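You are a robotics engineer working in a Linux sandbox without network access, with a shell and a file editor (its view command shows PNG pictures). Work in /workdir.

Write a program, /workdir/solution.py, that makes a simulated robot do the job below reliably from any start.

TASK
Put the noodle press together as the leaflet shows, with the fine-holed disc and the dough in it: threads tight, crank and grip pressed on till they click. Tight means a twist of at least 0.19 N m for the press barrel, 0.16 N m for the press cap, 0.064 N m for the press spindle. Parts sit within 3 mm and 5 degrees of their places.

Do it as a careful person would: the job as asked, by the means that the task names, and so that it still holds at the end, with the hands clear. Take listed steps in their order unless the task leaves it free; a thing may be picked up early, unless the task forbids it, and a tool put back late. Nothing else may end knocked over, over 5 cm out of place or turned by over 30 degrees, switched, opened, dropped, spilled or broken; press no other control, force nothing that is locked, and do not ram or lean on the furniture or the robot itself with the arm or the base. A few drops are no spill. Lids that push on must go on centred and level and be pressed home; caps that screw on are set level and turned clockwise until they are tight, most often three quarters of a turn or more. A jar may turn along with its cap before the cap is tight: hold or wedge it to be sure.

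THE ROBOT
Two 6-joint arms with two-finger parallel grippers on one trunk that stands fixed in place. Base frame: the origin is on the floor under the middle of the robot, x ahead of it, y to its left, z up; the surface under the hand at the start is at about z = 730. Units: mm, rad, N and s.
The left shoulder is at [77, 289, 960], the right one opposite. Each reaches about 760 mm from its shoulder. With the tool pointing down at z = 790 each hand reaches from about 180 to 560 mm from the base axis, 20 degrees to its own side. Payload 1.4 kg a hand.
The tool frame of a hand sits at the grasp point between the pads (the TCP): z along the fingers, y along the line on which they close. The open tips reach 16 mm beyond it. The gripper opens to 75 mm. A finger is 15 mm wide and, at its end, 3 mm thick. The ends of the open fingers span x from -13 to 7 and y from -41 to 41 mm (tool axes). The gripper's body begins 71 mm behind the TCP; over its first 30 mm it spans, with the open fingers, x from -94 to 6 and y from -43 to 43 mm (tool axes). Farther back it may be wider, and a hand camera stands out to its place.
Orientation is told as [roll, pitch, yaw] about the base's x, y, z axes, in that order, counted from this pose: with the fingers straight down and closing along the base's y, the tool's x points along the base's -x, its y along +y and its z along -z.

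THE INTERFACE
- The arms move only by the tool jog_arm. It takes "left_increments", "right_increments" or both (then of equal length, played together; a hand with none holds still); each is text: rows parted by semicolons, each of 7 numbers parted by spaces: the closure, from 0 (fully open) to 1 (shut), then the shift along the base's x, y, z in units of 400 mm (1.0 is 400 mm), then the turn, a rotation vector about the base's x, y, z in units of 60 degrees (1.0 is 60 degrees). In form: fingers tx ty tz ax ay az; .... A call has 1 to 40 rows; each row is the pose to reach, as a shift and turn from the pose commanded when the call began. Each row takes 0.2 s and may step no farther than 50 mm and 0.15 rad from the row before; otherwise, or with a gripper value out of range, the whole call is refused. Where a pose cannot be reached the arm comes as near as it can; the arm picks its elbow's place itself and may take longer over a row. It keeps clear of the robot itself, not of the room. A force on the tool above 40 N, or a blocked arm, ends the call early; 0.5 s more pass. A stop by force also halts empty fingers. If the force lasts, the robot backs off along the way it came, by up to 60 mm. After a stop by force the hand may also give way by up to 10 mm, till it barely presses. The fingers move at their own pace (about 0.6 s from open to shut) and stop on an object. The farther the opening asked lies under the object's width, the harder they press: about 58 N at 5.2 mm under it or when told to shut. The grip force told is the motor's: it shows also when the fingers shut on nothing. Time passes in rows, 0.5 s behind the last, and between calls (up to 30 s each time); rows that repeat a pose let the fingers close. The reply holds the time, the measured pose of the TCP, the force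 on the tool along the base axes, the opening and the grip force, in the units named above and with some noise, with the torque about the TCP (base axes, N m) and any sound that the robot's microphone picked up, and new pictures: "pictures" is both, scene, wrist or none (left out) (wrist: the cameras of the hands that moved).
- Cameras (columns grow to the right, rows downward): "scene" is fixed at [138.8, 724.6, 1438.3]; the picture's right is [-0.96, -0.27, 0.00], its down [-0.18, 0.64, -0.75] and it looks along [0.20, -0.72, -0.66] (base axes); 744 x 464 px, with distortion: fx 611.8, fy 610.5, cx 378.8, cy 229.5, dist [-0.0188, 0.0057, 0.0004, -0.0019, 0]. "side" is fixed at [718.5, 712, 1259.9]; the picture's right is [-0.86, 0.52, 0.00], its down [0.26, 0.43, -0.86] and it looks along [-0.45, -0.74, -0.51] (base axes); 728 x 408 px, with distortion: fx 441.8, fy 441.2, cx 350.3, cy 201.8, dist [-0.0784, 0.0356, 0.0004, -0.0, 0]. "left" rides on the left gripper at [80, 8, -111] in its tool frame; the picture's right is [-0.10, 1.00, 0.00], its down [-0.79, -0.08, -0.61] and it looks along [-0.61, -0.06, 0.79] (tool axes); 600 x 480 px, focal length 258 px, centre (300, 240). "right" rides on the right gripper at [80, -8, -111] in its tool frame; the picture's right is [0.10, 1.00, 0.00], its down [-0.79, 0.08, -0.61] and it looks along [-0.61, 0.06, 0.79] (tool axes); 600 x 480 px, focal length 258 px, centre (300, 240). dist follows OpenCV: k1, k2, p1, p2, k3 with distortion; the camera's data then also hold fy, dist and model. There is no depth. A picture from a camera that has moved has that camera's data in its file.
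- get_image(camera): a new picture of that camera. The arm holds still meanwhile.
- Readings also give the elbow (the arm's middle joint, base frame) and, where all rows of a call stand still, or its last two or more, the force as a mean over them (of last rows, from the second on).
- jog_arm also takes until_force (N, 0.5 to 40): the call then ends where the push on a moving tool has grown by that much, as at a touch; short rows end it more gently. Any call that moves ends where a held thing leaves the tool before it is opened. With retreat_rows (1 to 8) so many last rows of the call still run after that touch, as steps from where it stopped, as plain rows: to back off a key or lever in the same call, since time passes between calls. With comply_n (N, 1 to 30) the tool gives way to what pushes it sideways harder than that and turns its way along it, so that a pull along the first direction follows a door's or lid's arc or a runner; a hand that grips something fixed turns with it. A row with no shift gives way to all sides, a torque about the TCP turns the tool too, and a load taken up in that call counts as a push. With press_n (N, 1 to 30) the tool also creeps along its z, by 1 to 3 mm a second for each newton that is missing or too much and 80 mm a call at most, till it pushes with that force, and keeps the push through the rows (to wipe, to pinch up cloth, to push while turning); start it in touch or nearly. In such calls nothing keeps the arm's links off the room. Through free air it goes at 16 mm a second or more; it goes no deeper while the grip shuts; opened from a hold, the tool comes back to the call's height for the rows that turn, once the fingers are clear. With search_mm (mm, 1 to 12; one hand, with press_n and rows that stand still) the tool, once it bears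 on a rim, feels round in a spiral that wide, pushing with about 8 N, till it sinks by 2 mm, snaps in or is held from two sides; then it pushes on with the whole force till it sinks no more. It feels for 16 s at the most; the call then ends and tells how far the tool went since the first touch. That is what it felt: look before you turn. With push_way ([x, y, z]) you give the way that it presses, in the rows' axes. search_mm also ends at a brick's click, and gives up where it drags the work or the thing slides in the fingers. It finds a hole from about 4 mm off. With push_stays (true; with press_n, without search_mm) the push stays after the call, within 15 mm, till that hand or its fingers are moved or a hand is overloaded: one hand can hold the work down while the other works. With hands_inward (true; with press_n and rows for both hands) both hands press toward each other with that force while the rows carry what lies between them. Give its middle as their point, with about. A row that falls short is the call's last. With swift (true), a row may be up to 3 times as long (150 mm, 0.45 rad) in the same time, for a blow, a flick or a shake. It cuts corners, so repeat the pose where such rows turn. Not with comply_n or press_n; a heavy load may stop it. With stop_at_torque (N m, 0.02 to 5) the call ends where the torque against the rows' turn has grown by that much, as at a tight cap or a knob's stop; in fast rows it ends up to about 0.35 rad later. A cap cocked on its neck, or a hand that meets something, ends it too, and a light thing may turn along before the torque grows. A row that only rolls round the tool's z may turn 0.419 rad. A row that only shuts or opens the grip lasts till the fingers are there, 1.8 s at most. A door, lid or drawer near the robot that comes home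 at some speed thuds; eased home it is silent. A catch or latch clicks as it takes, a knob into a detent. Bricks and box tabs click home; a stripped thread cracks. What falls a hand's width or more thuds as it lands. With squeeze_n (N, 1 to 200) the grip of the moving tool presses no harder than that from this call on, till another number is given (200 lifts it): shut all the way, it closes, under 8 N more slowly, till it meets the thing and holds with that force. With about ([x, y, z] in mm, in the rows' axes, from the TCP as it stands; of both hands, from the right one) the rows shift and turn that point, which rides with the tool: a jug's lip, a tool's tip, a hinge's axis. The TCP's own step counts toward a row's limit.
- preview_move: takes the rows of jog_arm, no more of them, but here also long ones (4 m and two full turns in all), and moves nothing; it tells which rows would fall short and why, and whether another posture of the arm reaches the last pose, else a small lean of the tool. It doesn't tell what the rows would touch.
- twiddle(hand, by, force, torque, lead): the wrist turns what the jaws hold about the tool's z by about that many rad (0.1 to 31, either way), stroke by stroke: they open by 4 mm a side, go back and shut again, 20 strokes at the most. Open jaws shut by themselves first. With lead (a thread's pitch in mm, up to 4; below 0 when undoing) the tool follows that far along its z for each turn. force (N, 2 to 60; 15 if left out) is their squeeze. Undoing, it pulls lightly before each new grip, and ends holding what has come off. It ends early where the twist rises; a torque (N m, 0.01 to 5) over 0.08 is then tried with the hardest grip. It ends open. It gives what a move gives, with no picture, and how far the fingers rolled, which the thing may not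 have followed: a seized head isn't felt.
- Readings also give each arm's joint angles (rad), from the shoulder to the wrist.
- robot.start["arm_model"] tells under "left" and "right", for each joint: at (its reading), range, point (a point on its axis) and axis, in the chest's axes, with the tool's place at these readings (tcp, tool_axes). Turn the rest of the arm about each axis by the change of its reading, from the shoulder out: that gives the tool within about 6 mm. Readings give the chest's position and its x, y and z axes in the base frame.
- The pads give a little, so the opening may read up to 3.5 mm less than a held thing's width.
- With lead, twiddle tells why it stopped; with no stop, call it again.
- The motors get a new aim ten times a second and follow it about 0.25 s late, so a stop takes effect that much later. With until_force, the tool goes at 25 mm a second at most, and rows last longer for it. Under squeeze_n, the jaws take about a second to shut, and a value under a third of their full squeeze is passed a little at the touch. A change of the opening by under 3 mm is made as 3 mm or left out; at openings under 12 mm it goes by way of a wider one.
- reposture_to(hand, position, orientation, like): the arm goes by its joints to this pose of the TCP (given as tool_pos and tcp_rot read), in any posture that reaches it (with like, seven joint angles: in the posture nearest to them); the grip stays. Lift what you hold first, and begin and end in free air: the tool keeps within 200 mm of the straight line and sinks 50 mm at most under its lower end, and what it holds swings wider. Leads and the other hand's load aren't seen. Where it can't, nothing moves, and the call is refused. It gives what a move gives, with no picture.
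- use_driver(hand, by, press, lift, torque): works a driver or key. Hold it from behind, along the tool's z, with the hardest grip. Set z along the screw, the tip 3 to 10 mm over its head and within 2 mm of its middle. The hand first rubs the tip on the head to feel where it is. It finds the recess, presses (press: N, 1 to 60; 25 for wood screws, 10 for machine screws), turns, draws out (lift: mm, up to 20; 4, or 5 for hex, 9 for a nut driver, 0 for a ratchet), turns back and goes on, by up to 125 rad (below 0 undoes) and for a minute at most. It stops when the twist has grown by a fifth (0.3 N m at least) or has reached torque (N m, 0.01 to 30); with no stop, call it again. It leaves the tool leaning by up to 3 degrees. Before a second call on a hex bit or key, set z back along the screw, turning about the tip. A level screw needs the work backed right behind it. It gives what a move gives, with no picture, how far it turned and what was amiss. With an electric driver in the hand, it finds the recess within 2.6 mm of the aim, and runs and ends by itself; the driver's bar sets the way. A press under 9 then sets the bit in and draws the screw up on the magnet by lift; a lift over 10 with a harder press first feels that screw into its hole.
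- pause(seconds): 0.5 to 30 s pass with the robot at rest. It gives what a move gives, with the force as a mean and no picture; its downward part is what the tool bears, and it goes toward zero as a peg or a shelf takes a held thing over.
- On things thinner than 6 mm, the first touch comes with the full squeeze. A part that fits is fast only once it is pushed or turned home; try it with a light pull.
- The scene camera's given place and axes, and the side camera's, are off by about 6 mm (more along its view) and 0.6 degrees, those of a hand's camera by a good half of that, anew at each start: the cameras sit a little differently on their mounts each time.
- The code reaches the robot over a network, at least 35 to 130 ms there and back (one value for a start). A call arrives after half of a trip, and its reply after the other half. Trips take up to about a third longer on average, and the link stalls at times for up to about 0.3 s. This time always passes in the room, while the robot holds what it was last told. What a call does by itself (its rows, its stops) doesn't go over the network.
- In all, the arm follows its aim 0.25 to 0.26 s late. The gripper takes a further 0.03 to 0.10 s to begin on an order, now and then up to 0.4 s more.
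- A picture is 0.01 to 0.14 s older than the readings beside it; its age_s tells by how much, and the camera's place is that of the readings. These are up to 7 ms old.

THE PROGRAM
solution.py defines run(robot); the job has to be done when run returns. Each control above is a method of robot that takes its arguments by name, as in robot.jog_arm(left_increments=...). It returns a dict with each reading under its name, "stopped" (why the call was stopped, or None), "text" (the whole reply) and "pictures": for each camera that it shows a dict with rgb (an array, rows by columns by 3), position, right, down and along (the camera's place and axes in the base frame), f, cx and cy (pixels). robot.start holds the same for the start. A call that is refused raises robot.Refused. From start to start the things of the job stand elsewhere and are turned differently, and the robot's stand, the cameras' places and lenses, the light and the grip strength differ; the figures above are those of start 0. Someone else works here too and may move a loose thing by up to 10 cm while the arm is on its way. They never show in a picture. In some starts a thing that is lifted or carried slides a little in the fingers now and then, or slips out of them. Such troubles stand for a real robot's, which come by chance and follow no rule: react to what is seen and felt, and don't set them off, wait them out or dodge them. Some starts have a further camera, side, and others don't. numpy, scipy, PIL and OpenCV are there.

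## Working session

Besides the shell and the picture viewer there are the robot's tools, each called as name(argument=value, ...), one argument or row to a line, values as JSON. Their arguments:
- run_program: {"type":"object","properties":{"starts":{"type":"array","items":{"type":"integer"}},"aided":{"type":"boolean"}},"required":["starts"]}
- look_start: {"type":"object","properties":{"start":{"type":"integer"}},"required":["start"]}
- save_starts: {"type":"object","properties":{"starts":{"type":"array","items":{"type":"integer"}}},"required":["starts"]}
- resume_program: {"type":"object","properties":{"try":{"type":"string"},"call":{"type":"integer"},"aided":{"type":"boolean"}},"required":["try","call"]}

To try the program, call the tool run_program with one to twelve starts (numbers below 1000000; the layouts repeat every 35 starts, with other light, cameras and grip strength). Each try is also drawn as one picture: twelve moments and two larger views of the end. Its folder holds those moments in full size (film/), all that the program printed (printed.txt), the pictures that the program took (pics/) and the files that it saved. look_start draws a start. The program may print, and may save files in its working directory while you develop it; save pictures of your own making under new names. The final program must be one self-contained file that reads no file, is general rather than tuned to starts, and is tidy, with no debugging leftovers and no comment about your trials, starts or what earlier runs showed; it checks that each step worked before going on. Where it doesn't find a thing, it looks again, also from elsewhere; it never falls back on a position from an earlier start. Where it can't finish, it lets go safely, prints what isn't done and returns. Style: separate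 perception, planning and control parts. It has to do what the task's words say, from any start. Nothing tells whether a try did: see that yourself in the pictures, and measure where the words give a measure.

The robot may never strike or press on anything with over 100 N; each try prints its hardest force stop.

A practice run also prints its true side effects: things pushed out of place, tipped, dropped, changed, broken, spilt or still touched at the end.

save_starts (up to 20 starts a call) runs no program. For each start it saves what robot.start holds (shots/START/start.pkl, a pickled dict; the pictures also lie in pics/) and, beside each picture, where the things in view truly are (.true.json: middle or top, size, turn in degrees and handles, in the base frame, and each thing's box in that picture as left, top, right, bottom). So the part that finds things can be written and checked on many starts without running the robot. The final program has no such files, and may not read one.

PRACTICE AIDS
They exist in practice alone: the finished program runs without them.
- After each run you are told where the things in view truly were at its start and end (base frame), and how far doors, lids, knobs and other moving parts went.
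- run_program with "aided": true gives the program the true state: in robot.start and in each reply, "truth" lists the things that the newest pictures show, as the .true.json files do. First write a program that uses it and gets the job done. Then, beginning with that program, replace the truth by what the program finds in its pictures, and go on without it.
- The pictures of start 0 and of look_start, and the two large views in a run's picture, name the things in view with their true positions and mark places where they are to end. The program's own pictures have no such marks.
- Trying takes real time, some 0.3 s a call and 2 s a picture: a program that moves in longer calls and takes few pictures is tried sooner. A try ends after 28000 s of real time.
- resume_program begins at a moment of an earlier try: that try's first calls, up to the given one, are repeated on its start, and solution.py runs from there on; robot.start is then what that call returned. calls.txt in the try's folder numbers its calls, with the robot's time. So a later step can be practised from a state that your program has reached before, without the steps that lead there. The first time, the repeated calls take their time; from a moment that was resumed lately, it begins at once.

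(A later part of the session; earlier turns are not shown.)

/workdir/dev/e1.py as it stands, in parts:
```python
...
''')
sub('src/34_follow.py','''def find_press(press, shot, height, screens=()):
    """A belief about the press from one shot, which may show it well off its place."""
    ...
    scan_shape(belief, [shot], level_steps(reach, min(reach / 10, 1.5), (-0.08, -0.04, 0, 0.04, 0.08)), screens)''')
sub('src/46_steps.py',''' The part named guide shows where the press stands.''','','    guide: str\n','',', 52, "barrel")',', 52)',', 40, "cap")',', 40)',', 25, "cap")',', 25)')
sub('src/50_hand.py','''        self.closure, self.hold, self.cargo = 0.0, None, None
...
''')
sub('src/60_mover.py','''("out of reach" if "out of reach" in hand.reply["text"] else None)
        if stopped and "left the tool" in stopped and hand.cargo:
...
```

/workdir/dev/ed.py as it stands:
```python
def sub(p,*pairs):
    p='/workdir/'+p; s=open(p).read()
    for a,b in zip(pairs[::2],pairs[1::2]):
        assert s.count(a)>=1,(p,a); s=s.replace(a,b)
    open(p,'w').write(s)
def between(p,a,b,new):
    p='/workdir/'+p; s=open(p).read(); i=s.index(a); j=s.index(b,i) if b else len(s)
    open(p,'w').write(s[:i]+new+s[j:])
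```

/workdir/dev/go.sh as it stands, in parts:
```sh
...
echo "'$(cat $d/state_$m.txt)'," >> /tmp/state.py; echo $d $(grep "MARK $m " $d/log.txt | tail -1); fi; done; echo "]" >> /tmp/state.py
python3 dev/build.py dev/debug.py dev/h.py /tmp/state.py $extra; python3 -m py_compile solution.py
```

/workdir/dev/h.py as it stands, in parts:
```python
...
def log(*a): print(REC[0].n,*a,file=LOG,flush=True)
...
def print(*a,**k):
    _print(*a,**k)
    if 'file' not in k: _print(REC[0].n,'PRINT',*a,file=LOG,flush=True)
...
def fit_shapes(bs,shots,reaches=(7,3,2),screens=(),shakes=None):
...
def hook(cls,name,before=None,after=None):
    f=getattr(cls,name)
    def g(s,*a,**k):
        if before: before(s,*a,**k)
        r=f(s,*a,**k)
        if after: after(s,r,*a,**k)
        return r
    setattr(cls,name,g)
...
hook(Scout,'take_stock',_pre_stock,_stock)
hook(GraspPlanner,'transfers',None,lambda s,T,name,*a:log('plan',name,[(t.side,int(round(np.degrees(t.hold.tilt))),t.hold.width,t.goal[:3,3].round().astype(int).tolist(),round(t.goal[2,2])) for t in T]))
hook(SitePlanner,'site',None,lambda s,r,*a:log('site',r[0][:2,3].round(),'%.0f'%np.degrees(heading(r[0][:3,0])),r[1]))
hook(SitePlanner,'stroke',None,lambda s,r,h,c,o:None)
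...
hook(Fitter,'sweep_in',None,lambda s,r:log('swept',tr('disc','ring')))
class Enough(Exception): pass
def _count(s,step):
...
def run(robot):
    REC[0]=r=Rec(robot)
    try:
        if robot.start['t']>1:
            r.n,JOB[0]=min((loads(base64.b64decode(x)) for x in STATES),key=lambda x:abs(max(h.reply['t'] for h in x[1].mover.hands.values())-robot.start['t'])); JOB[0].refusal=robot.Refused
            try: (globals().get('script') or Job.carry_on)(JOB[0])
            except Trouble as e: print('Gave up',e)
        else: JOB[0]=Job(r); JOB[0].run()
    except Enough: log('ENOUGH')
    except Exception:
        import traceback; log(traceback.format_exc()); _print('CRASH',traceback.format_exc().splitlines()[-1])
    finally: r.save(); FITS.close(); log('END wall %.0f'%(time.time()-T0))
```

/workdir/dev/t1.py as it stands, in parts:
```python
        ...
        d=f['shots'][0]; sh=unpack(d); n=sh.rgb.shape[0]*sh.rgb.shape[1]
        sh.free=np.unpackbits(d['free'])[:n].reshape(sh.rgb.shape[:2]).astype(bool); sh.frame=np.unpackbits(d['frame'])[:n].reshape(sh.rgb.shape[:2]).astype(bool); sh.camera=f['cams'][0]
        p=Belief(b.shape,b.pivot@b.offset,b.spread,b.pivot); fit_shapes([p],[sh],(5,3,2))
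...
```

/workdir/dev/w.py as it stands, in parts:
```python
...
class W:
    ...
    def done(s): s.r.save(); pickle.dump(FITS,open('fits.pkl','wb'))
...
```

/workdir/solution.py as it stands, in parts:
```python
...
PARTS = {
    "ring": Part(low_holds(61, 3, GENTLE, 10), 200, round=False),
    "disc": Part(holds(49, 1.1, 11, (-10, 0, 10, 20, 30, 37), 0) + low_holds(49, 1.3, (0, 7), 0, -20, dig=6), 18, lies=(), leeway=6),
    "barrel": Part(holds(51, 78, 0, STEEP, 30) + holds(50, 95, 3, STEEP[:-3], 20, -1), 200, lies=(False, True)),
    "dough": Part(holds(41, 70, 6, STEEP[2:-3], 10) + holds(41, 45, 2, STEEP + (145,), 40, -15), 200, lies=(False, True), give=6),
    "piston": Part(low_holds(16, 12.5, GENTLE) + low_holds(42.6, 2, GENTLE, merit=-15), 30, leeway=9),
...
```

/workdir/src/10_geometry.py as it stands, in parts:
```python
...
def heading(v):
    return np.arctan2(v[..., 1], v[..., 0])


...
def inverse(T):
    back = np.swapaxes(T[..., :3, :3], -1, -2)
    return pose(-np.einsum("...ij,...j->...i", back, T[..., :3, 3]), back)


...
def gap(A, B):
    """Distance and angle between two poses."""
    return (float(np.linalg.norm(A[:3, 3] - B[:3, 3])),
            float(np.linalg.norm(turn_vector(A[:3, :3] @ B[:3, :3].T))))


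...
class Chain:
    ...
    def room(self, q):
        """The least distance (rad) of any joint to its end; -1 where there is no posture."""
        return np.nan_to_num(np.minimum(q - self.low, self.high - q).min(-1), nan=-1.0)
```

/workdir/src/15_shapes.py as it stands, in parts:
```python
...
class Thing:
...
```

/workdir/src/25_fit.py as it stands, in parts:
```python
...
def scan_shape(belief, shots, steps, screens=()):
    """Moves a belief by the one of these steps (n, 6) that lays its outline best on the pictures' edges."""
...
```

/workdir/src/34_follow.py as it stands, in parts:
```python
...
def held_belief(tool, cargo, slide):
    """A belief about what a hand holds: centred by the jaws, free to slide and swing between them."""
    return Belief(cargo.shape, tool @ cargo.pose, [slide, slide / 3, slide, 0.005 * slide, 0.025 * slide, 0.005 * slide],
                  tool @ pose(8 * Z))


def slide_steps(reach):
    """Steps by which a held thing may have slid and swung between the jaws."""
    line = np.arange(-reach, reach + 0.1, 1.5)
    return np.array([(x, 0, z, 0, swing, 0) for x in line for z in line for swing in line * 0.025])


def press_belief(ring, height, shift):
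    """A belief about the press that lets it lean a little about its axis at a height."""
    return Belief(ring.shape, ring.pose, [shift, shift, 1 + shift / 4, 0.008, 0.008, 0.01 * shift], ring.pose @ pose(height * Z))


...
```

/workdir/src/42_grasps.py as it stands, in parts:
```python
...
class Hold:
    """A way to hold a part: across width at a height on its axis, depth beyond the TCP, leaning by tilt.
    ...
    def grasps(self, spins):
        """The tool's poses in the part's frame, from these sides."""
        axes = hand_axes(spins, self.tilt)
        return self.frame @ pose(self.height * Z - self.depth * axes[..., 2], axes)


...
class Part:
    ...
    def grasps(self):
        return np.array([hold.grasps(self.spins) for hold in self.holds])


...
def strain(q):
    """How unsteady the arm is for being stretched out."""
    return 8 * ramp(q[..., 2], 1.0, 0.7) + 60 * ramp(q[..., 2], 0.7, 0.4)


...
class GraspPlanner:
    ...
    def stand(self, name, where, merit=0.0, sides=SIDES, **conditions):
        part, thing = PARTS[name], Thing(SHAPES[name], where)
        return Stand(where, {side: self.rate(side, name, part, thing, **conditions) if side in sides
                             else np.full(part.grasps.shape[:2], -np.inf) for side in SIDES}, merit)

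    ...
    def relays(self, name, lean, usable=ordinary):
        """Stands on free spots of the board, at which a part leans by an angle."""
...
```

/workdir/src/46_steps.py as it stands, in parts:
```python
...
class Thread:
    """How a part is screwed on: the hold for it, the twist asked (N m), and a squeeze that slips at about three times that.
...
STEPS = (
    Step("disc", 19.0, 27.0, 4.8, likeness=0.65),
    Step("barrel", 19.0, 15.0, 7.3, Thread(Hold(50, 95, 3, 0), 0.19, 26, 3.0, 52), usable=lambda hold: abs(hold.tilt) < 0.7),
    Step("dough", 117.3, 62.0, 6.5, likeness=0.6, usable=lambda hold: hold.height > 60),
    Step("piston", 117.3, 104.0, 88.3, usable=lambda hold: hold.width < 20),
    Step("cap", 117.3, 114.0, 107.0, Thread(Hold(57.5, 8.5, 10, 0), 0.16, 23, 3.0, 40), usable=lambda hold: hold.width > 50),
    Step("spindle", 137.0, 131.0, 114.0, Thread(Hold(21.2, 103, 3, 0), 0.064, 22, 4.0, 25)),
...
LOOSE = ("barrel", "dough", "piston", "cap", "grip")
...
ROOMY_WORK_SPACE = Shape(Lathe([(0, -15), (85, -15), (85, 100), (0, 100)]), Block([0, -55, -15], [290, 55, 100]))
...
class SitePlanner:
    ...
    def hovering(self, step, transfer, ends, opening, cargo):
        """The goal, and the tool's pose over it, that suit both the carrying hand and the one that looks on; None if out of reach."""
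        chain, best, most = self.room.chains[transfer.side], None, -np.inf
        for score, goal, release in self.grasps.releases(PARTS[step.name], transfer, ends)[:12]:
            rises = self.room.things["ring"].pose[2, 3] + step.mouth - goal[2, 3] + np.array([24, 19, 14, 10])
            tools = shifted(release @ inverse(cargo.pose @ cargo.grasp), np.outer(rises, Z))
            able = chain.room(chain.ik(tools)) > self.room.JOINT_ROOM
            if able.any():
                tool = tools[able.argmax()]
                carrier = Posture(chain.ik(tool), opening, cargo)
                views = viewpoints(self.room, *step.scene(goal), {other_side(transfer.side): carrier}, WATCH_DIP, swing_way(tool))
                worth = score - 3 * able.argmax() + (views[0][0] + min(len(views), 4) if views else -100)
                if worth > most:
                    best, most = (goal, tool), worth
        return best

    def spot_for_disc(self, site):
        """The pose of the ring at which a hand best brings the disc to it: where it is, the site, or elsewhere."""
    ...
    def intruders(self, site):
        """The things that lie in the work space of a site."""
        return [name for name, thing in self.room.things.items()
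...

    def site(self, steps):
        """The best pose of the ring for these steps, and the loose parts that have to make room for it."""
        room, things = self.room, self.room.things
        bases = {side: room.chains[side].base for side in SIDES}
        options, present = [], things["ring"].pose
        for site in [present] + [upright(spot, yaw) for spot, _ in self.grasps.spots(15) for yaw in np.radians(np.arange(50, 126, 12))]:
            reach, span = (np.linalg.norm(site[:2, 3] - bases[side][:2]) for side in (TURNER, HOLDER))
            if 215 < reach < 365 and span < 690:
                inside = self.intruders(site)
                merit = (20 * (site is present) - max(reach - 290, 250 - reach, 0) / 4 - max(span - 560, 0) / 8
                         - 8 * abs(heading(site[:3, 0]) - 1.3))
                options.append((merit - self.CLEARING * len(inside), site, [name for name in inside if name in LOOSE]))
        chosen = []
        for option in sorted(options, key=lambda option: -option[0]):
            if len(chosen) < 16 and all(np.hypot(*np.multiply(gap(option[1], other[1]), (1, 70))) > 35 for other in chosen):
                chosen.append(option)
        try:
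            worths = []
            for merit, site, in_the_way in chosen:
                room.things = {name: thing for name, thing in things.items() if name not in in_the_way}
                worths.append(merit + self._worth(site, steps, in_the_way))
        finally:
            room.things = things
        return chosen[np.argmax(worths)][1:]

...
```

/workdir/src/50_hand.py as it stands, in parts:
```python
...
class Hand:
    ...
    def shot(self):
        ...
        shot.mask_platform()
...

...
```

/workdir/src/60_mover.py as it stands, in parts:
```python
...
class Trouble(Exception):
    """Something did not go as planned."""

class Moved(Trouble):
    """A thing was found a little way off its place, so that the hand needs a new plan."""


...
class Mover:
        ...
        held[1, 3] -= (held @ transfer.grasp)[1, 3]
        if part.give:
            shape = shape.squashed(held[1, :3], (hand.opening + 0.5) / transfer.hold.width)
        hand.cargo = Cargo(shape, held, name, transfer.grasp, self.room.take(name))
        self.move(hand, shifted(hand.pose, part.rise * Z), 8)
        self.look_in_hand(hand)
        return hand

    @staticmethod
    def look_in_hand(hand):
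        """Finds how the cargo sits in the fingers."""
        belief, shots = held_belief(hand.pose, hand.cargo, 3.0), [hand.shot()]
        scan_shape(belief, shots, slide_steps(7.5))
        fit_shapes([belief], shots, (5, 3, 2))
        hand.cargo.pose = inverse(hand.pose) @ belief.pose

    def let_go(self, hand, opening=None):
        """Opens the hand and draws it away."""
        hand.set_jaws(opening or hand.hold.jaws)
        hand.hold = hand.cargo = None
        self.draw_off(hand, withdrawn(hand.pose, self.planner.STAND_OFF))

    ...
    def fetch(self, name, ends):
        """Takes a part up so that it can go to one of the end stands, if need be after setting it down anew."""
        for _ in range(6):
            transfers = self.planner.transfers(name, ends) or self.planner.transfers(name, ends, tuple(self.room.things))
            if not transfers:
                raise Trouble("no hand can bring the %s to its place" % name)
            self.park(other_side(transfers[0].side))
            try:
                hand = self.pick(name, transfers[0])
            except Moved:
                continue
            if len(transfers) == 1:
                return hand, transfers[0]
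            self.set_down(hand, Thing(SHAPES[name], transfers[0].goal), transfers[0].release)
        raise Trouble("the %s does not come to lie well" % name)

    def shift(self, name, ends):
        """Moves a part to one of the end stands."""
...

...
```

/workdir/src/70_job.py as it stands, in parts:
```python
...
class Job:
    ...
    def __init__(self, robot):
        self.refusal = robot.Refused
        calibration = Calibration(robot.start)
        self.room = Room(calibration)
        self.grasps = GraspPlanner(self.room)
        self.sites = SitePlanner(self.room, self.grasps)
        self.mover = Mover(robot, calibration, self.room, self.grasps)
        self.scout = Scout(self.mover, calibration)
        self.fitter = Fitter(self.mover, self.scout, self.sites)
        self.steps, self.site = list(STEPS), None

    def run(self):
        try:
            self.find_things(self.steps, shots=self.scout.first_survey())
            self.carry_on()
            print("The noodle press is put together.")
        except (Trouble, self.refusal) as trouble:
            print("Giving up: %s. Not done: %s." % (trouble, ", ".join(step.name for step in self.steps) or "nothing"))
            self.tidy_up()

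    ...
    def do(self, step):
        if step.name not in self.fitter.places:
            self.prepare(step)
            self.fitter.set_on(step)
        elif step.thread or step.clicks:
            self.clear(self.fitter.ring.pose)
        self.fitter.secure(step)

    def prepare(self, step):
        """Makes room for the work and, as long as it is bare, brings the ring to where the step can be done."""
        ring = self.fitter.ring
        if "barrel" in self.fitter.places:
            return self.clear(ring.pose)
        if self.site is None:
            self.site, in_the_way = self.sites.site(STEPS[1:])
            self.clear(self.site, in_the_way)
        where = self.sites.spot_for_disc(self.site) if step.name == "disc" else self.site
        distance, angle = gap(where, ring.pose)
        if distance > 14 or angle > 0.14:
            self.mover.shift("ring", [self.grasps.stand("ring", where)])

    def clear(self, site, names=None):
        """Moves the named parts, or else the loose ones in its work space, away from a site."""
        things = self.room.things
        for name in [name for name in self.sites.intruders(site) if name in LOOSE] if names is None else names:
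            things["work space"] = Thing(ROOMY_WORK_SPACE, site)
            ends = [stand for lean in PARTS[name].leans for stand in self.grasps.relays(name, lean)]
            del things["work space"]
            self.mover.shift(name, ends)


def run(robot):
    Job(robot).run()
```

```bash
cd /workdir/dev; sed -i 's/\.astype(bool)//g' t1.py; OMP_NUM_THREADS=1 python3 t1.py; cat ../src/20_sight.py | sed -n 1,135p
```

```text
035_start10

035_start13
  708 crank true 0 | scan 1 m0.68 [-2.  2.] | plain 1 m0.70 [-0. -1.]
035_start19
  257 dough true 1 | scan 4 m0.75 [ 3. -3.] | plain 1 m0.79 [ 1. -1.]
  501 spindle true 1 | scan 1 m0.68 [ 3. -5.] | plain 1 m0.67 [0. 0.]
  637 grip true 88 | scan 100 m0.49 [ 6. -1.] | plain 90 m0.29 [ 1. -3.]
/035_start2
  93 barrel true 87 | scan 76 m0.73 [ 5. -4.] | plain 88 m0.70 [ 1. -4.]
035_start21
  313 dough true 65 | scan 73 m0.59 [-6.  2.] | plain 80 m0.36 [-5.  4.]
  434 piston true 33 | scan 29 m0.50 [-1.  1.] | plain 32 m0.52 [-1. -0.]
  490 piston true 24 | scan 22 m0.49 [-2.  5.] | plain 25 m0.48 [-2.  3.]
  533 cap true 20 | scan 20 m0.58 [-4.  3.] | plain 21 m0.60 [-2.  1.]
  894 crank true 0 | scan 3 m0.70 [-2. -0.] | plain 1 m0.72 [ 1. -3.]
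035_start22
  110 barrel true 86 | scan 86 m0.48 [1. 0.] | plain 93 m0.27 [-0. -2.]
  112 barrel true 81 | scan 81 m0.60 [-1.  2.] | plain 87 m0.31 [-1. -1.]
  545 crank true 0 | scan 1 m0.72 [-2.  2.] | plain 1 m0.73 [ 1. -2.]
/035_start3

035_start32
  321 piston true 23 | scan 22 m0.46 [-3.  5.] | plain 23 m0.47 [-2.  2.]
  516 spindle true 2 | scan 1 m0.74 [-1.  1.] | plain 1 m0.73 [ 1. -1.]
  618 crank true 0 | scan 2 m0.68 [-3.  4.] | plain 1 m0.67 [-1.  1.]
/035_start4
  165 barrel true 3 | scan 0 m0.59 [2. 2.] | plain 3 m0.64 [ 1. -1.]
  434 spindle true 1 | scan 1 m0.76 [ 3. -6.] | plain 1 m0.73 [ 1. -1.]
  532 crank true 1 | scan 16 m0.59 [1. 2.] | plain 1 m0.63 [-1.  1.]
  537 crank true 15 | scan 6 m0.56 [-2. -3.] | plain 3 m0.55 [ 0. -0.]
  588 crank true 0 | scan 3 m0.65 [-3.  4.] | plain 2 m0.66 [-0.  1.]
/035_start9
  132 barrel true 92 | scan 92 m0.50 [ 0. -2.] | plain 92 m0.59 [-0. -0.]
  159 barrel true 4 | scan 4 m0.65 [ 1. -6.] | plain 4 m0.61 [1. 0.]
  640 spindle true 1 | scan 3 m0.73 [ 1. -2.] | plain 1 m0.70 [-0. -0.]
# =============================================================================
# Perception: pictures and the calibration of the arms
# =============================================================================

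SIDES = ("left", "right")
MIRROR = {"left": np.array([1.0, -1.0, 1.0]), "right": np.ones(3)}
FULL_OPENING = 75.0

# Edges of the open right hand's fingers as its camera sees them; the finger lies to their left.
FINGER_EDGES = np.array([[[8.1, 62.2, -59.5], [4.9, 41.2, 1.2]],
                         [[-12.6, 38.3, 12.4], [-49.1, 39.6, -33.6]],
                         [[7.0, -47.3, -19.0], [5.3, -61.6, -48.9]],
                         [[6.4, -42.0, 5.2], [6.6, -44.8, -11.5]],
                         [[-40.9, -39.6, -22.1], [-8.3, -37.4, 11.3]]])
# Corners (x, thickness, z) of a finger's tip and of its root.
FINGER_PIECES = ([(7, 0, 16), (-10, 0, 16), (7, 4, 16), (-10, 4, 16), (7, 0, -20), (-40, 0, -20), (7, 12, -20), (-40, 8, -20)],
                 [(7, 0, -20), (-40, 0, -20), (7, 12, -20), (-40, 8, -20), (7, 26, -48), (7, 26, -74), (7, 0, -74),
                  (-62, 0, -42), (-94, 0, -74), (-94, 26, -74)])
PALM = Block([-94, -66, -100], [8, 66, -55])
PLATFORM = Block([-150, -440, 780], [158, 440, 858])


def other_side(side):
    return SIDES[1 - SIDES.index(side)]


def finger_pieces(opening):
    return [(np.array(piece) + opening / 2 * Y) * [1, sign, 1] for piece in FINGER_PIECES for sign in (-1, 1)]


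def sample(image, pixels):
    """The image's values at pixel positions of any shape (..., 2)."""
    flat = pixels.reshape(-1, 2).astype(np.float32)
    rows = np.pad(flat, ((0, 1024 - len(flat) % 1024), (0, 0))).reshape(-1, 1024, 2)
    values = cv2.remap(image, rows, None, cv2.INTER_LINEAR, borderMode=cv2.BORDER_REPLICATE)
    return values.reshape((-1,) + image.shape[2:])[:len(flat)].reshape(pixels.shape[:-1] + image.shape[2:])


def ramp(values, none, full):
    return np.clip((values - none) / (full - none), 0, 1)


def peak_offset(values, index):
    """Where between its neighbours the peak at index lies, along the last axis."""
    index = np.clip(index, 1, values.shape[-1] - 2)
    a, b, c = (np.take_along_axis(values, (index + k)[..., None], -1)[..., 0] for k in (-1, 0, 1))
    return index + np.clip(0.5 * (a - c) / (a - 2 * b + c - 1e-9), -1, 1)


class Shot:
    """A picture of a hand camera, with the state of its arm."""

    def __init__(self, side, picture, q, lean, opening):
        self.side, self.q, self.lean, self.opening = side, q, lean, opening
        self.rgb = picture["rgb"]
        self.focal, self.centre = picture["f"], np.array([picture["cx"], picture["cy"]])
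        self.slack = np.zeros(6)
        self.tool = self.camera = self.frame = self.free = self.own_masks = None
        self.border = np.zeros((0, 4))

    def project(self, points, camera=None):
        camera = self.camera if camera is None else camera
        local = (points - camera[:3, 3]) @ camera[:3, :3]
        return self.centre + self.focal * local[..., :2] / np.maximum(local[..., 2:], 1.0)

    def correct(self, motion):
        self.tool, self.camera = motion @ self.tool, motion @ self.camera

    def local_rays(self, pixels):
        return unit(np.concatenate([(pixels - self.centre) / self.focal, np.ones(pixels.shape[:-1] + (1,))], -1))

    def on_plane(self, pixels, height):
        """Where the rays of these pixels meet a level plane."""
        rays = self.local_rays(pixels) @ self.camera[:3, :3].T
        return self.camera[:3, 3] + rays * (height - self.camera[2, 3]) / np.minimum(rays[..., 2:], -1e-3)

    def sees(self, pixels):
        """Whether these pixels lie in the picture and clear of the hand."""
        return sample(self.free, pixels) > 0

    def before_fingers(self, points):
        """Whether these points lie in the picture between the jaws or in front of them."""
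        x, y, _ = place(inverse(self.tool), points).T
        return ((np.abs(y) < self.opening / 2 + 1.5) | (x > 9)) & (sample(self.frame, self.project(points)) > 0)

    def _uncovered(self, pieces, camera):
        """The pixels that lie well outside these convex pieces."""
        covered = np.zeros(self.rgb.shape[:2], np.uint8)
        for piece in pieces:
            cv2.fillConvexPoly(covered, cv2.convexHull(np.rint(self.project(piece, camera)).astype(np.int32)), 1)
        return 1 - cv2.dilate(covered, np.ones((7, 7), np.uint8))

    def mask_hand(self, mount):
        """Marks the pixels that the palm and the picture's margin leave (frame), and the fingers too (free)."""
        self.frame = np.zeros(self.rgb.shape[:2], np.uint8)
        self.frame[4:int(self.project(PALM.corners(), mount)[:, 1].mean()) - 3, 4:-4] = 1
        self.frame &= self._uncovered([PALM.corners()], mount)
        self.free = self.frame & self._uncovered(finger_pieces(self.opening), mount)

    def mask_other_hand(self, tool, opening):
        """Takes out the pixels that the other hand covers, but for a finger behind what it holds."""
        camera = inverse(tool) @ self.camera
        pieces = [piece for piece in finger_pieces(opening) if np.sign(piece[:, 1].sum()) * unit(camera[:3, 3])[1] > -0.5]
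        self.own_masks = self.own_masks or (self.frame, self.free)
        self.frame, self.free = self._uncovered(pieces + [PALM.corners()], camera) & self.own_masks

    def mask_platform(self):
        if self.camera[0, 3] < PLATFORM.high[0]:
            pixels = np.dstack(np.indices(self.free.shape)[::-1])
            uncovered = self.on_plane(pixels, PLATFORM.high[2])[..., 0] > PLATFORM.high[0]
            self.frame &= uncovered
            self.free &= uncovered

    @cached_property
    def colours(self):
        """The picture's colours, measured by the board's."""
        image = cv2.GaussianBlur(self.rgb.astype(np.float32), (0, 0), 0.7) + 6
        warmth = np.log(image[..., 0] / image[..., 2])
        lit = (self.free > 0) & (image[..., 1] > 0.6 * np.median(image[self.free > 0][:, 1]))
        coolest = np.percentile(warmth[lit], 8)
        return image / np.median(image[lit & (warmth < coolest + 0.08)], 0)

    def tones(self):
        """Warmth, yellowness and brightness."""
        red, green, blue = np.moveaxis(np.log(self.colours), -1, 0)
        return red - blue, green - 0.6 * red - 0.4 * blue, green

    def materials(self):
        """How much each pixel looks like brass or dough, like dark wood, like the table and like the board."""
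        warmth, yellowness, _ = self.tones()
        yellow = ramp(warmth, 0.3, 0.55) * ramp(yellowness, -0.025, 0.015)
        red = ramp(yellowness, -0.10, -0.15)
        board = ramp(warmth, 0.2, 0.08) * ramp(yellowness, -0.04, -0.02) * (self.rgb.min(2) < 245)
        return np.dstack([yellow, red, ramp(warmth, 0.45, 0.65) * (1 - yellow) * (1 - red), board]).astype(np.float32)
```

```bash
cd /workdir/dev; cat /tmp/d0.txt /tmp/d1.txt | sort -k2 -n | grep  "FAIL\|CRASH" | cut -c1-260; cat /tmp/d?.txt | wc -l; cat > e9.py <<'E'
from ed import *
between('src/60_mover.py','    @staticmethod\n    def look_in_hand','    def let_go','''    @staticmethod
    def look_in_hand(hand):
        """Finds how the cargo sits in the fingers."""
        hand.cargo.pose = inverse(hand.pose) @ refit_held(hand.pose, hand.cargo, hand.shot()).pose

''')
sub('src/34_follow.py','def press_belief(','''def refit_held(tool, cargo, shot):
    """A belief about what a hand holds, from its own shot; it has slid far only if that matches much better."""
    kept, slid = held_belief(tool, cargo, 3.0), held_belief(tool, cargo, 3.0)
    scan_shape(slid, [shot], slide_steps(7.5))
    for belief in (kept, slid):
        fit_shapes([belief], [shot], (5, 3, 2))
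    return slid if slid.match > kept.match + 0.08 else kept


def press_belief(''')
sub('src/60_mover.py','''class Moved(Trouble):''','''class NoWay(Trouble):
    """No hand can take a part where it should go."""


class Moved(Trouble):''','raise Trouble("no hand can bring','raise NoWay("no hand can bring')
sub('src/46_steps.py','Thread(Hold(57.5, 8.5, 10, 0), 0.16, 23, 3.0, 40)','Thread(Hold(57.5, 6, 6, 0), 0.16, 23, 3.0, 46)',
'worth = score - 3 * able.argmax() + (','worth = score - 3 * able.argmax() - 2 * strain(carrier.q) + (',
'''    def site(self, steps):
        """The best pose of the ring for these steps, and the loose parts that have to make room for it."""''',
'''    def sites(self, steps):
        """Poses of the ring for these steps, the best first, each with the loose parts that have to make room for it."""''',
'return chosen[np.argmax(worths)][1:]','return [chosen[k][1:] for k in np.argsort(worths)[::-1]]')
between('src/70_job.py','    def prepare(','def run(robot)','''    def prepare(self, step):
        """Makes room for the work and, as long as it is bare, brings the ring to where the step can be done."""
        ring = self.fitter.ring
        if "barrel" in self.fitter.places:
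            return self.clear_round_press()
        self.site = self.clear_site() if self.site is None else self.site
        where = self.sites.spot_for_disc(self.site) if step.name == "disc" else self.site
        distance, angle = gap(where, ring.pose)
        if distance > 14 or angle > 0.14:
            self.mover.shift("ring", [self.grasps.stand("ring", where)])

    def clear_site(self):
        """Clears the best site that can be cleared, and returns it."""
        for site, in_the_way in self.sites.sites(STEPS[1:])[:5]:
            with suppress(NoWay):
                for name in in_the_way:
                    self.mover.shift(name, self.sites.stands_aside(name, site))
                return site
        raise Trouble("there is no room for the work")

    def clear_round_press(self):
        """Moves the loose parts out of the press's work space, as far as that can be done."""
        site = self.fitter.ring.pose
        for name in self.sites.intruders(site):
            if name in LOOSE:
                with suppress(NoWay):
                    self.mover.shift(name, self.sites.stands_aside(name, site))


''')
sub('src/70_job.py','self.clear(self.fitter.ring.pose)','self.clear_round_press()',
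'''        self.refusal = robot.Refused
''','',
'''        except (Trouble, self.refusal) as trouble:
            print("Giving''','''        except Exception as trouble:
            print("Giving''',
'''        except (Trouble, self.refusal) as trouble:
            print("While''','''        except Exception as trouble:
            print("While''',
'''            except (Trouble, self.refusal) as trouble:
                print("Trouble''','''            except Exception as trouble:
                print("Trouble''')
sub('src/46_steps.py','    def sites(self, steps):','''    def stands_aside(self, name, site):
        """Stands for a part that keep it well away from a site."""
        self.room.things["work space"] = Thing(ROOMY_WORK_SPACE, site)
        try:
            return [stand for lean in PARTS[name].leans for stand in self.grasps.relays(name, lean)]
        finally:
            del self.room.things["work space"]

    def sites(self, steps):''')
sub('dev/h.py',"hook(SitePlanner,'site',None,lambda s,r,*a:log('site',r[0][:2,3].round(),'%.0f'%np.degrees(heading(r[0][:3,0])),r[1]))",
"hook(SitePlanner,'sites',None,lambda s,r,*a:log('site',r[0][0][:2,3].round(),'%.0f'%np.degrees(heading(r[0][0][:3,0])),r[0][1]))",
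"class Enough(Exception): pass","""class Enough(BaseException): pass
def traced(cls,name):
    f=getattr(cls,name)
    def g(s,*a,**k):
        try: return f(s,*a,**k)
        except Trouble: raise
        except Exception:
            import traceback; log('CRASH',traceback.format_exc()); raise
    setattr(cls,name,g)
for _n in ('do','recover','find_things'): traced(Job,_n)""",
"; JOB[0].refusal=robot.Refused","",
"(t.side,int(round(np.degrees(t.hold.tilt))),t.hold.width,","(t.side,int(round(np.degrees(t.hold.tilt))),round(t.hold.height),t.hold.depth,")
E
python3 e9.py; OMP_NUM_THREADS=1 python3 dry.py 11 10 28; cat go.sh; ./go.sh
```

```text
35
11 10 19s ok | bar:r70/78/0 rinr disr bar:r35/78/0 dou:r45/70/6 pis:r0/18/10 cap:r0/8/10 spir crar gri:r115/19/10 gri:r55/19/10
11 28 33s ok | bar:r90/50/5 bar:r55/78/0 disr rinr bar:r35/78/0 dou:l55/70/6 pis:r0/18/10 cap:r0/8/10 spir crar gri:r100/19/10 gri:r55/19/10
#!/bin/bash
# go.sh [RUNDIR:MARK ...] [script.py] : builds solution.py with the harness; a resumed try takes the state nearest in time
cd /workdir; echo "STATES=[" > /tmp/state.py; extra=""
for a in "$@"; do if [[ $a == *.py ]]; then extra="$extra $a"; else d=$(ls -d runs/${a%%:*}* | head -1); m=${a##*:}
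echo "'$(cat $d/state_$m.txt)'," >> /tmp/state.py; echo $d $(grep "MARK $m " $d/log.txt | tail -1); fi; done; echo "]" >> /tmp/state.py
python3 dev/build.py dev/debug.py dev/h.py /tmp/state.py $extra; python3 -m py_compile solution.py
```

run_program(
  starts=[2,3,10,11,14,23,27,31,8,24],
  aided=true,
)

```text
start 2: the program ran to its end; ended at 1396 s after 795 calls; force stops 0; side effects: none; picture: runs/036_start2/film.png
truly, at the start (base frame, mm): fine-holed disc middle [379.0, 135.0, 753.0], turned -90.0 degrees; dough roll middle [682.0, 134.0, 766.0], turned -21.0 degrees; press piston middle [608.0, -34.0, 754.0], turned 61.0 degrees; press barrel middle [449.0, -332.0, 767.0], turned 73.0 degrees; press cap middle [337.0, -105.0, 757.0], turned -108.0 degrees; press spindle middle [559.0, -410.0, 801.0], turned -90.0 degrees; press crank middle [449.0, -415.0, 764.0], turned -90.0 degrees; wooden crank grip middle [464.0, -502.0, 753.0], turned -178.0 degrees; blue parts board middle [469.0, -120.0, 753.0], turned -90.0 degrees; ribbon disc middle [379.0, 220.0, 753.0], turned -90.0 degrees; press ring middle [509.0, -90.0, 751.0], turned -90.0 degrees; star disc middle [379.0, 50.0, 753.0], turned -90.0 degrees
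truly, at the end (base frame, mm): fine-holed disc middle [343.0, -260.0, 747.0], turned -161.0 degrees; dough roll middle [344.0, -259.0, 789.0], turned -159.0 degrees; press piston middle [345.0, -260.0, 842.0], turned 58.0 degrees; press barrel middle [344.0, -260.0, 804.0], turned 8.0 degrees; press cap middle [344.0, -260.0, 864.0], turned 50.0 degrees; press spindle middle [344.0, -260.0, 932.0], turned -65.0 degrees; press crank middle [449.0, -415.0, 764.0], turned -90.0 degrees; wooden crank grip middle [465.0, -502.0, 753.0], turned -178.0 degrees; ribbon disc middle [379.0, 220.0, 753.0], turned -90.0 degrees; press ring middle [371.0, -218.0, 751.0], turned -123.0 degrees; star disc middle [379.0, 50.0, 753.0], turned -90.0 degrees; blue parts board middle [469.0, -120.0, 753.0], turned -90.0 degrees
Trouble with the dough: the dough is not where it was.
Trouble with the spindle: the left hand cannot take hold of the press.
Trouble with the spindle: the left hand cannot take hold of the press.
Trouble with the spindle: the left hand cannot take hold of the press.
Trouble with the spindle: the left hand cannot take hold of the press.
Trouble with the spindle: the left hand cannot take hold of the press.

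start 3: the program ran to its end; ended at 1687 s after 932 calls; force stops 0; side effects: none; picture: runs/036_start3/film.png
truly, at the start (base frame, mm): fine-holed disc middle [329.0, 235.0, 753.0], turned -90.0 degrees; dough roll middle [392.0, 278.0, 783.0], turned 68.0 degrees; press piston middle [231.0, 82.0, 751.0], turned -174.0 degrees; press barrel middle [595.0, 24.0, 767.0], turned 163.0 degrees; press cap middle [519.0, -172.0, 757.0], turned 108.0 degrees; press spindle middle [509.0, -310.0, 801.0], turned -90.0 degrees; press crank middle [399.0, -315.0, 764.0], turned -90.0 degrees; wooden crank grip middle [331.0, -107.0, 753.0], turned -112.0 degrees; star disc middle [329.0, 150.0, 753.0], turned -90.0 degrees; blue parts board middle [419.0, -20.0, 753.0], turned -90.0 degrees; press ring middle [459.0, 10.0, 751.0], turned -90.0 degrees; ribbon disc middle [329.0, 320.0, 753.0], turned -90.0 degrees
truly, at the end (base frame, mm): fine-holed disc middle [334.0, -208.0, 747.0], turned 152.0 degrees; dough roll middle [336.0, -207.0, 789.0], turned 34.0 degrees; press piston middle [335.0, -207.0, 842.0], turned 116.0 degrees; press barrel middle [335.0, -207.0, 804.0], turned -65.0 degrees; press cap middle [335.0, -207.0, 864.0], turned -35.0 degrees; press spindle middle [335.0, -207.0, 916.0], turned -75.0 degrees; press crank middle [310.0, -214.0, 978.0], turned -164.0 degrees; wooden crank grip middle [285.0, -221.0, 990.0], turned 12.0 degrees; ribbon disc middle [329.0, 320.0, 753.0], turned -90.0 degrees; press ring middle [360.0, -164.0, 751.0], turned -120.0 degrees; star disc middle [329.0, 150.0, 753.0], turned -90.0 degrees
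Trouble with the barrel: the left hand was stopped (the barrel slipped out).
Trouble with the piston: the right hand was stopped (the piston slipped out).
Trouble with the cap: the right hand was stopped (the cap slipped out).
Trouble with the crank: the right hand was stopped (the crank slipped out).
The noodle press is put together.

start 10: the program ran to its end; ended at 1698 s after 934 calls; force stops 0; side effects: none; picture: runs/036_start10/film.png
truly, at the start (base frame, mm): fine-holed disc middle [429.0, 135.0, 753.0], turned -90.0 degrees; dough roll middle [541.0, 35.0, 783.0], turned 152.0 degrees; press piston middle [387.0, -31.0, 754.0], turned 102.0 degrees; press barrel middle [349.0, -187.0, 767.0], turned 91.0 degrees; press cap middle [464.0, -225.0, 757.0], turned -44.0 degrees; press spindle middle [609.0, -410.0, 801.0], turned -90.0 degrees; press crank middle [499.0, -415.0, 764.0], turned -90.0 degrees; wooden crank grip middle [350.0, -332.0, 753.0], turned -110.0 degrees; star disc middle [429.0, 50.0, 753.0], turned -90.0 degrees; ribbon disc middle [429.0, 220.0, 753.0], turned -90.0 degrees; blue parts board middle [519.0, -120.0, 753.0], turned -90.0 degrees; press ring middle [559.0, -90.0, 751.0], turned -90.0 degrees
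truly, at the end (base frame, mm): fine-holed disc middle [376.0, -266.0, 747.0], turned -148.0 degrees; dough roll middle [378.0, -265.0, 789.0], turned 126.0 degrees; press piston middle [377.0, -266.0, 842.0], turned 79.0 degrees; press barrel middle [377.0, -266.0, 804.0], turned 42.0 degrees; press cap middle [377.0, -266.0, 864.0], turned 174.0 degrees; press spindle middle [377.0, -266.0, 916.0], turned -69.0 degrees; press crank middle [353.0, -274.0, 978.0], turned -161.0 degrees; wooden crank grip middle [328.0, -283.0, 990.0], turned -146.0 degrees; ribbon disc middle [429.0, 220.0, 753.0], turned -90.0 degrees; press ring middle [396.0, -220.0, 751.0], turned -113.0 degrees; star disc middle [429.0, 50.0, 753.0], turned -90.0 degrees
The noodle press is put together.

start 11: the program ran to its end; ended at 1010 s after 562 calls; force stops 0; side effects: pr dough broken; picture: runs/036_start11/film.png
truly, at the start (base frame, mm): fine-holed disc middle [329.0, 235.0, 753.0], turned -90.0 degrees; dough roll middle [640.0, 63.0, 770.0], turned 113.0 degrees; press piston middle [569.0, 290.0, 754.0], turned -8.0 degrees; press barrel middle [310.0, 27.0, 767.0], turned 100.0 degrees; press cap middle [273.0, -290.0, 757.0], turned -137.0 degrees; press spindle middle [509.0, -310.0, 801.0], turned -90.0 degrees; press crank middle [399.0, -315.0, 764.0], turned -90.0 degrees; wooden crank grip middle [515.0, 33.0, 753.0], turned -98.0 degrees; star disc middle [329.0, 150.0, 753.0], turned -90.0 degrees; ribbon disc middle [329.0, 320.0, 753.0], turned -90.0 degrees; press ring middle [459.0, 10.0, 751.0], turned -90.0 degrees; blue parts board middle [419.0, -20.0, 753.0], turned -90.0 degrees
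truly, at the end (base frame, mm): fine-holed disc middle [277.0, -152.0, 747.0], turned -49.0 degrees; dough roll middle [633.0, 76.0, 765.0], turned 94.0 degrees; press piston middle [569.0, 290.0, 754.0], turned -8.0 degrees; press barrel middle [278.0, -152.0, 804.0], turned -139.0 degrees; press cap middle [273.0, -290.0, 757.0], turned -137.0 degrees; press spindle middle [509.0, -310.0, 801.0], turned -90.0 degrees; press crank middle [399.0, -315.0, 764.0], turned -90.0 degrees; wooden crank grip middle [515.0, 33.0, 753.0], turned -98.0 degrees; ribbon disc middle [329.0, 320.0, 753.0], turned -90.0 degrees; star disc middle [329.0, 150.0, 753.0], turned -90.0 degrees; press ring middle [295.0, -105.0, 751.0], turned -110.0 degrees
Trouble with the dough: the dough is not where it was.
Trouble with the dough: the jaws closed to 35 mm on the dough.
Trouble with the dough: the jaws closed to 35 mm on the dough.
Trouble with the dough: the dough is not where it was.
Trouble with the dough: the jaws closed to 35 mm on the dough.
Trouble with the dough: the jaws closed to 35 mm on the dough.
Giving up: the dough could not be put on. Not done: dough, piston, cap, spindle, crank, grip.

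start 14: the program ran to its end; ended at 2091 s after 1157 calls; force stops 0; side effects: none; picture: runs/036_start14/film.png
truly, at the start (base frame, mm): fine-holed disc middle [329.0, 135.0, 753.0], turned -90.0 degrees; dough roll middle [372.0, -88.0, 783.0], turned -177.0 degrees; press piston middle [300.0, -56.0, 754.0], turned 177.0 degrees; press barrel middle [605.0, -23.0, 766.0], turned 9.0 degrees; press cap middle [514.0, -295.0, 757.0], turned 86.0 degrees; press spindle middle [509.0, -410.0, 801.0], turned -90.0 degrees; press crank middle [399.0, -415.0, 764.0], turned -90.0 degrees; wooden crank grip middle [249.0, -303.0, 753.0], turned -68.0 degrees; star disc middle [329.0, 50.0, 753.0], turned -90.0 degrees; blue parts board middle [419.0, -120.0, 753.0], turned -90.0 degrees; press ring middle [459.0, -90.0, 751.0], turned -90.0 degrees; ribbon disc middle [329.0, 220.0, 753.0], turned -90.0 degrees
truly, at the end (base frame, mm): fine-holed disc middle [325.0, -212.0, 747.0], turned -21.0 degrees; dough roll middle [325.0, -212.0, 789.0], turned 173.0 degrees; press piston middle [325.0, -212.0, 842.0], turned 162.0 degrees; press barrel middle [325.0, -212.0, 804.0], turned -154.0 degrees; press cap middle [325.0, -212.0, 864.0], turned 29.0 degrees; press spindle middle [325.0, -212.0, 916.0], turned -54.0 degrees; press crank middle [306.0, -228.0, 978.0], turned -142.0 degrees; wooden crank grip middle [285.0, -244.0, 990.0], turned -149.0 degrees; ribbon disc middle [329.0, 219.0, 753.0], turned -90.0 degrees; press ring middle [342.0, -165.0, 751.0], turned -110.0 degrees; blue parts board middle [419.0, -121.0, 753.0], turned -90.0 degrees; star disc middle [329.0, 49.0, 753.0], turned -90.0 degrees
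Trouble with the barrel: the barrel is not where it was.
Trouble with the cap: the cap is not where it was.
Trouble with the cap: the right hand was stopped (stopped in row 2 (right hand): the held thing left the tool; the commanded pose is now the measured one).
The noodle press is put together.

start 23: the program ran to its end; ended at 781 s after 428 calls; force stops 0; side effects: none; picture: runs/036_start23/film.png
truly, at the start (base frame, mm): fine-holed disc middle [329.0, 185.0, 753.0], turned -90.0 degrees; dough roll middle [637.0, 85.0, 760.0], turned 172.0 degrees; press piston middle [335.0, -70.0, 754.0], turned -42.0 degrees; press barrel middle [242.0, -200.0, 767.0], turned 8.0 degrees; press cap middle [498.0, -171.0, 757.0], turned -105.0 degrees; press spindle middle [509.0, -360.0, 801.0], turned -90.0 degrees; press crank middle [399.0, -365.0, 764.0], turned -90.0 degrees; wooden crank grip middle [301.0, -219.0, 753.0], turned -21.0 degrees; star disc middle [329.0, 100.0, 753.0], turned -90.0 degrees; ribbon disc middle [329.0, 270.0, 753.0], turned -90.0 degrees; press ring middle [459.0, -40.0, 751.0], turned -90.0 degrees; blue parts board middle [419.0, -70.0, 753.0], turned -90.0 degrees
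truly, at the end (base frame, mm): fine-holed disc middle [343.0, -197.0, 747.0], turned -152.0 degrees; dough roll middle [638.0, 85.0, 760.0], turned 170.0 degrees; press piston middle [335.0, -70.0, 754.0], turned -42.0 degrees; press barrel middle [95.0, -193.0, 70.0], turned -166.0 degrees; press cap middle [498.0, -171.0, 757.0], turned -105.0 degrees; press spindle middle [509.0, -360.0, 801.0], turned -90.0 degrees; press crank middle [399.0, -365.0, 764.0], turned -90.0 degrees; wooden crank grip middle [314.0, -388.0, 753.0], turned 81.0 degrees; ribbon disc middle [329.0, 270.0, 753.0], turned -90.0 degrees; press ring middle [365.0, -154.0, 751.0], turned -118.0 degrees; star disc middle [329.0, 100.0, 753.0], turned -90.0 degrees
Trouble with the barrel: the barrel is not where it was.
Trouble with the barrel: the jaws closed to 0 mm on the barrel.
Trouble with the barrel: the jaws closed to 0 mm on the barrel.
Trouble with the barrel: the jaws closed to 0 mm on the barrel.
Trouble with the barrel: the jaws closed to 0 mm on the barrel.
Trouble with the barrel: the press is not to be seen.
Giving up: the barrel could not be put on. Not done: barrel, dough, piston, cap, spindle, crank, grip.

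start 27: the program ran to its end; ended at 1830 s after 1020 calls; force stops 0; side effects: none; picture: runs/036_start27/film.png
truly, at the start (base frame, mm): fine-holed disc middle [379.0, 85.0, 753.0], turned -90.0 degrees; dough roll middle [690.0, 6.0, 755.0], turned -92.0 degrees; press piston middle [485.0, 227.0, 754.0], turned -135.0 degrees; press barrel middle [624.0, -255.0, 767.0], turned -39.0 degrees; press cap middle [605.0, -537.0, 757.0], turned 169.0 degrees; press spindle middle [559.0, -460.0, 801.0], turned -90.0 degrees; press crank middle [449.0, -465.0, 764.0], turned -90.0 degrees; wooden crank grip middle [278.0, -98.0, 747.0], turned -173.0 degrees; ribbon disc middle [379.0, 170.0, 753.0], turned -90.0 degrees; star disc middle [379.0, 0.0, 753.0], turned -90.0 degrees
truly, at the end (base frame, mm): fine-holed disc middle [324.0, -224.0, 747.0], turned 126.0 degrees; dough roll middle [325.0, -225.0, 789.0], turned -17.0 degrees; press piston middle [325.0, -223.0, 842.0], turned 165.0 degrees; press barrel middle [325.0, -224.0, 804.0], turned 28.0 degrees; press cap middle [325.0, -224.0, 864.0], turned 9.0 degrees; press spindle middle [325.0, -224.0, 916.0], turned -66.0 degrees; press crank middle [302.0, -234.0, 978.0], turned -156.0 degrees; wooden crank grip middle [278.0, -245.0, 990.0], turned -135.0 degrees; press ring middle [343.0, -177.0, 751.0], turned -111.0 degrees; ribbon disc middle [379.0, 170.0, 753.0], turned -90.0 degrees; blue parts board middle [469.0, -170.0, 753.0], turned -90.0 degrees
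Trouble with the dough: the left hand cannot go straight on.
Trouble with the dough: the dough is not where it was.
Trouble with the dough: the dough is not where it was.
Trouble with the dough: the dough or the press is not to be seen.
While freeing the hands: the right hand cannot go straight on.
The noodle press is put together.

start 31: the program ran to its end; ended at 4215 s after 2767 calls; force stops 0; side effects: none; picture: runs/036_start31/film.png
truly, at the start (base frame, mm): fine-holed disc middle [329.0, 135.0, 753.0], turned -90.0 degrees; dough roll middle [639.0, -14.0, 753.0], turned -112.0 degrees; press piston middle [364.0, -105.0, 754.0], turned 104.0 degrees; press barrel middle [592.0, -420.0, 767.0], turned 166.0 degrees; press cap middle [461.0, -306.0, 757.0], turned -143.0 degrees; press spindle middle [509.0, -410.0, 801.0], turned -90.0 degrees; press crank middle [399.0, -415.0, 764.0], turned -90.0 degrees; wooden crank grip middle [524.0, -447.0, 753.0], turned 175.0 degrees; star disc middle [329.0, 50.0, 753.0], turned -90.0 degrees; ribbon disc middle [329.0, 220.0, 753.0], turned -90.0 degrees; press ring middle [459.0, -90.0, 751.0], turned -90.0 degrees; blue parts board middle [419.0, -120.0, 753.0], turned -90.0 degrees
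truly, at the end (base frame, mm): fine-holed disc middle [277.0, -181.0, 747.0], turned -31.0 degrees; dough roll middle [276.0, -183.0, 789.0], turned 109.0 degrees; press piston middle [277.0, -182.0, 842.0], turned 59.0 degrees; press barrel middle [277.0, -182.0, 804.0], turned -113.0 degrees; press cap middle [277.0, -182.0, 864.0], turned 65.0 degrees; press spindle middle [277.0, -182.0, 916.0], turned -57.0 degrees; press crank middle [256.0, -195.0, 978.0], turned -148.0 degrees; wooden crank grip middle [518.0, -443.0, 753.0], turned 95.0 degrees; ribbon disc middle [328.0, 219.0, 753.0], turned -90.0 degrees; press ring middle [299.0, -137.0, 751.0], turned -116.0 degrees; blue parts board middle [419.0, -121.0, 753.0], turned -90.0 degrees; star disc middle [329.0, 49.0, 753.0], turned -90.0 degrees
Trouble with the disc: the right hand was stopped (the ring slipped out).
Trouble with the dough: the right hand was stopped (out of reach).
While freeing the hands: there is no free way for the right hand.
Trouble with the grip: no hand can bring the grip to its place.
Trouble with the grip: no hand can bring the grip to its place.
Trouble with the grip: no hand can bring the grip to its place.
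Trouble with the grip: no hand can bring the grip to its place.

start 8: the program ran to its end; ended at 1358 s after 727 calls; force stops 0; side effects: none; picture: runs/036_start8/film.png
truly, at the start (base frame, mm): fine-holed disc middle [329.0, 235.0, 753.0], turned -90.0 degrees; dough roll middle [244.0, 56.0, 783.0], turned 14.0 degrees; press piston middle [614.0, 135.0, 749.0], turned -43.0 degrees; press barrel middle [500.0, -176.0, 767.0], turned 119.0 degrees; press cap middle [366.0, 63.0, 757.0], turned 93.0 degrees; press spindle middle [509.0, -310.0, 801.0], turned -90.0 degrees; press crank middle [399.0, -315.0, 764.0], turned -90.0 degrees; wooden crank grip middle [550.0, -312.0, 753.0], turned -62.0 degrees; star disc middle [329.0, 150.0, 753.0], turned -90.0 degrees; ribbon disc middle [329.0, 320.0, 753.0], turned -90.0 degrees; press ring middle [459.0, 10.0, 751.0], turned -90.0 degrees; blue parts board middle [419.0, -20.0, 753.0], turned -90.0 degrees
truly, at the end (base frame, mm): fine-holed disc middle [299.0, -207.0, 747.0], turned -135.0 degrees; dough roll middle [299.0, -207.0, 789.0], turned -25.0 degrees; press piston middle [299.0, -207.0, 842.0], turned -94.0 degrees; press barrel middle [300.0, -207.0, 804.0], turned 93.0 degrees; press cap middle [300.0, -207.0, 864.0], turned -97.0 degrees; press spindle middle [300.0, -207.0, 916.0], turned -72.0 degrees; press crank middle [276.0, -216.0, 978.0], turned -161.0 degrees; wooden crank grip middle [250.0, -224.0, 990.0], turned -124.0 degrees; ribbon disc middle [329.0, 320.0, 753.0], turned -90.0 degrees; press ring middle [325.0, -164.0, 751.0], turned -120.0 degrees; star disc middle [329.0, 150.0, 753.0], turned -90.0 degrees
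Trouble with the piston: the piston is not where it was.
Trouble with the grip: the right hand was stopped (the grip slipped out).
The noodle press is put together.

start 24: the program ran to its end; ended at 1481 s after 821 calls; force stops 0; side effects: none; picture: runs/036_start24/film.png
truly, at the start (base frame, mm): fine-holed disc middle [379.0, 85.0, 753.0], turned -90.0 degrees; dough roll middle [545.0, -10.0, 783.0], turned 126.0 degrees; press piston middle [548.0, 193.0, 754.0], turned -136.0 degrees; press barrel middle [298.0, -196.0, 767.0], turned 141.0 degrees; press cap middle [405.0, -131.0, 757.0], turned -85.0 degrees; press spindle middle [559.0, -460.0, 801.0], turned -90.0 degrees; press crank middle [449.0, -465.0, 764.0], turned -90.0 degrees; wooden crank grip middle [588.0, -535.0, 753.0], turned -134.0 degrees; star disc middle [379.0, 0.0, 753.0], turned -90.0 degrees; ribbon disc middle [379.0, 170.0, 753.0], turned -90.0 degrees; blue parts board middle [469.0, -170.0, 753.0], turned -90.0 degrees; press ring middle [509.0, -140.0, 751.0], turned -90.0 degrees
truly, at the end (base frame, mm): fine-holed disc middle [337.0, -225.0, 747.0], turned 131.0 degrees; dough roll middle [336.0, -224.0, 789.0], turned 104.0 degrees; press piston middle [338.0, -225.0, 842.0], turned 175.0 degrees; press barrel middle [337.0, -225.0, 804.0], turned 80.0 degrees; press cap middle [337.0, -225.0, 864.0], turned 96.0 degrees; press spindle middle [337.0, -225.0, 916.0], turned -64.0 degrees; press crank middle [456.0, -391.0, 760.0], turned -94.0 degrees; wooden crank grip middle [588.0, -535.0, 753.0], turned -134.0 degrees; blue parts board middle [469.0, -170.0, 753.0], turned -90.0 degrees; press ring middle [340.0, -175.0,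 751.0], turned -93.0 degrees; ribbon disc middle [379.0, 170.0, 753.0], turned -90.0 degrees; stock pot middle [804.0, -700.0, 826.0], turned -78.0 degrees; stock pot lid middle [804.0, -700.0, 944.0], turned -78.0 degrees
Trouble with the dough: the right hand was stopped (the dough slipped out).
Trouble with the dough: the right hand was stopped (the dough slipped out).
Trouble with the crank: the right hand was stopped (the crank slipped out).
Trouble with the crank: the crank is not where it was.
Trouble with the crank: the crank is not where it was.
Trouble with the crank: the crank is not where it was.
```

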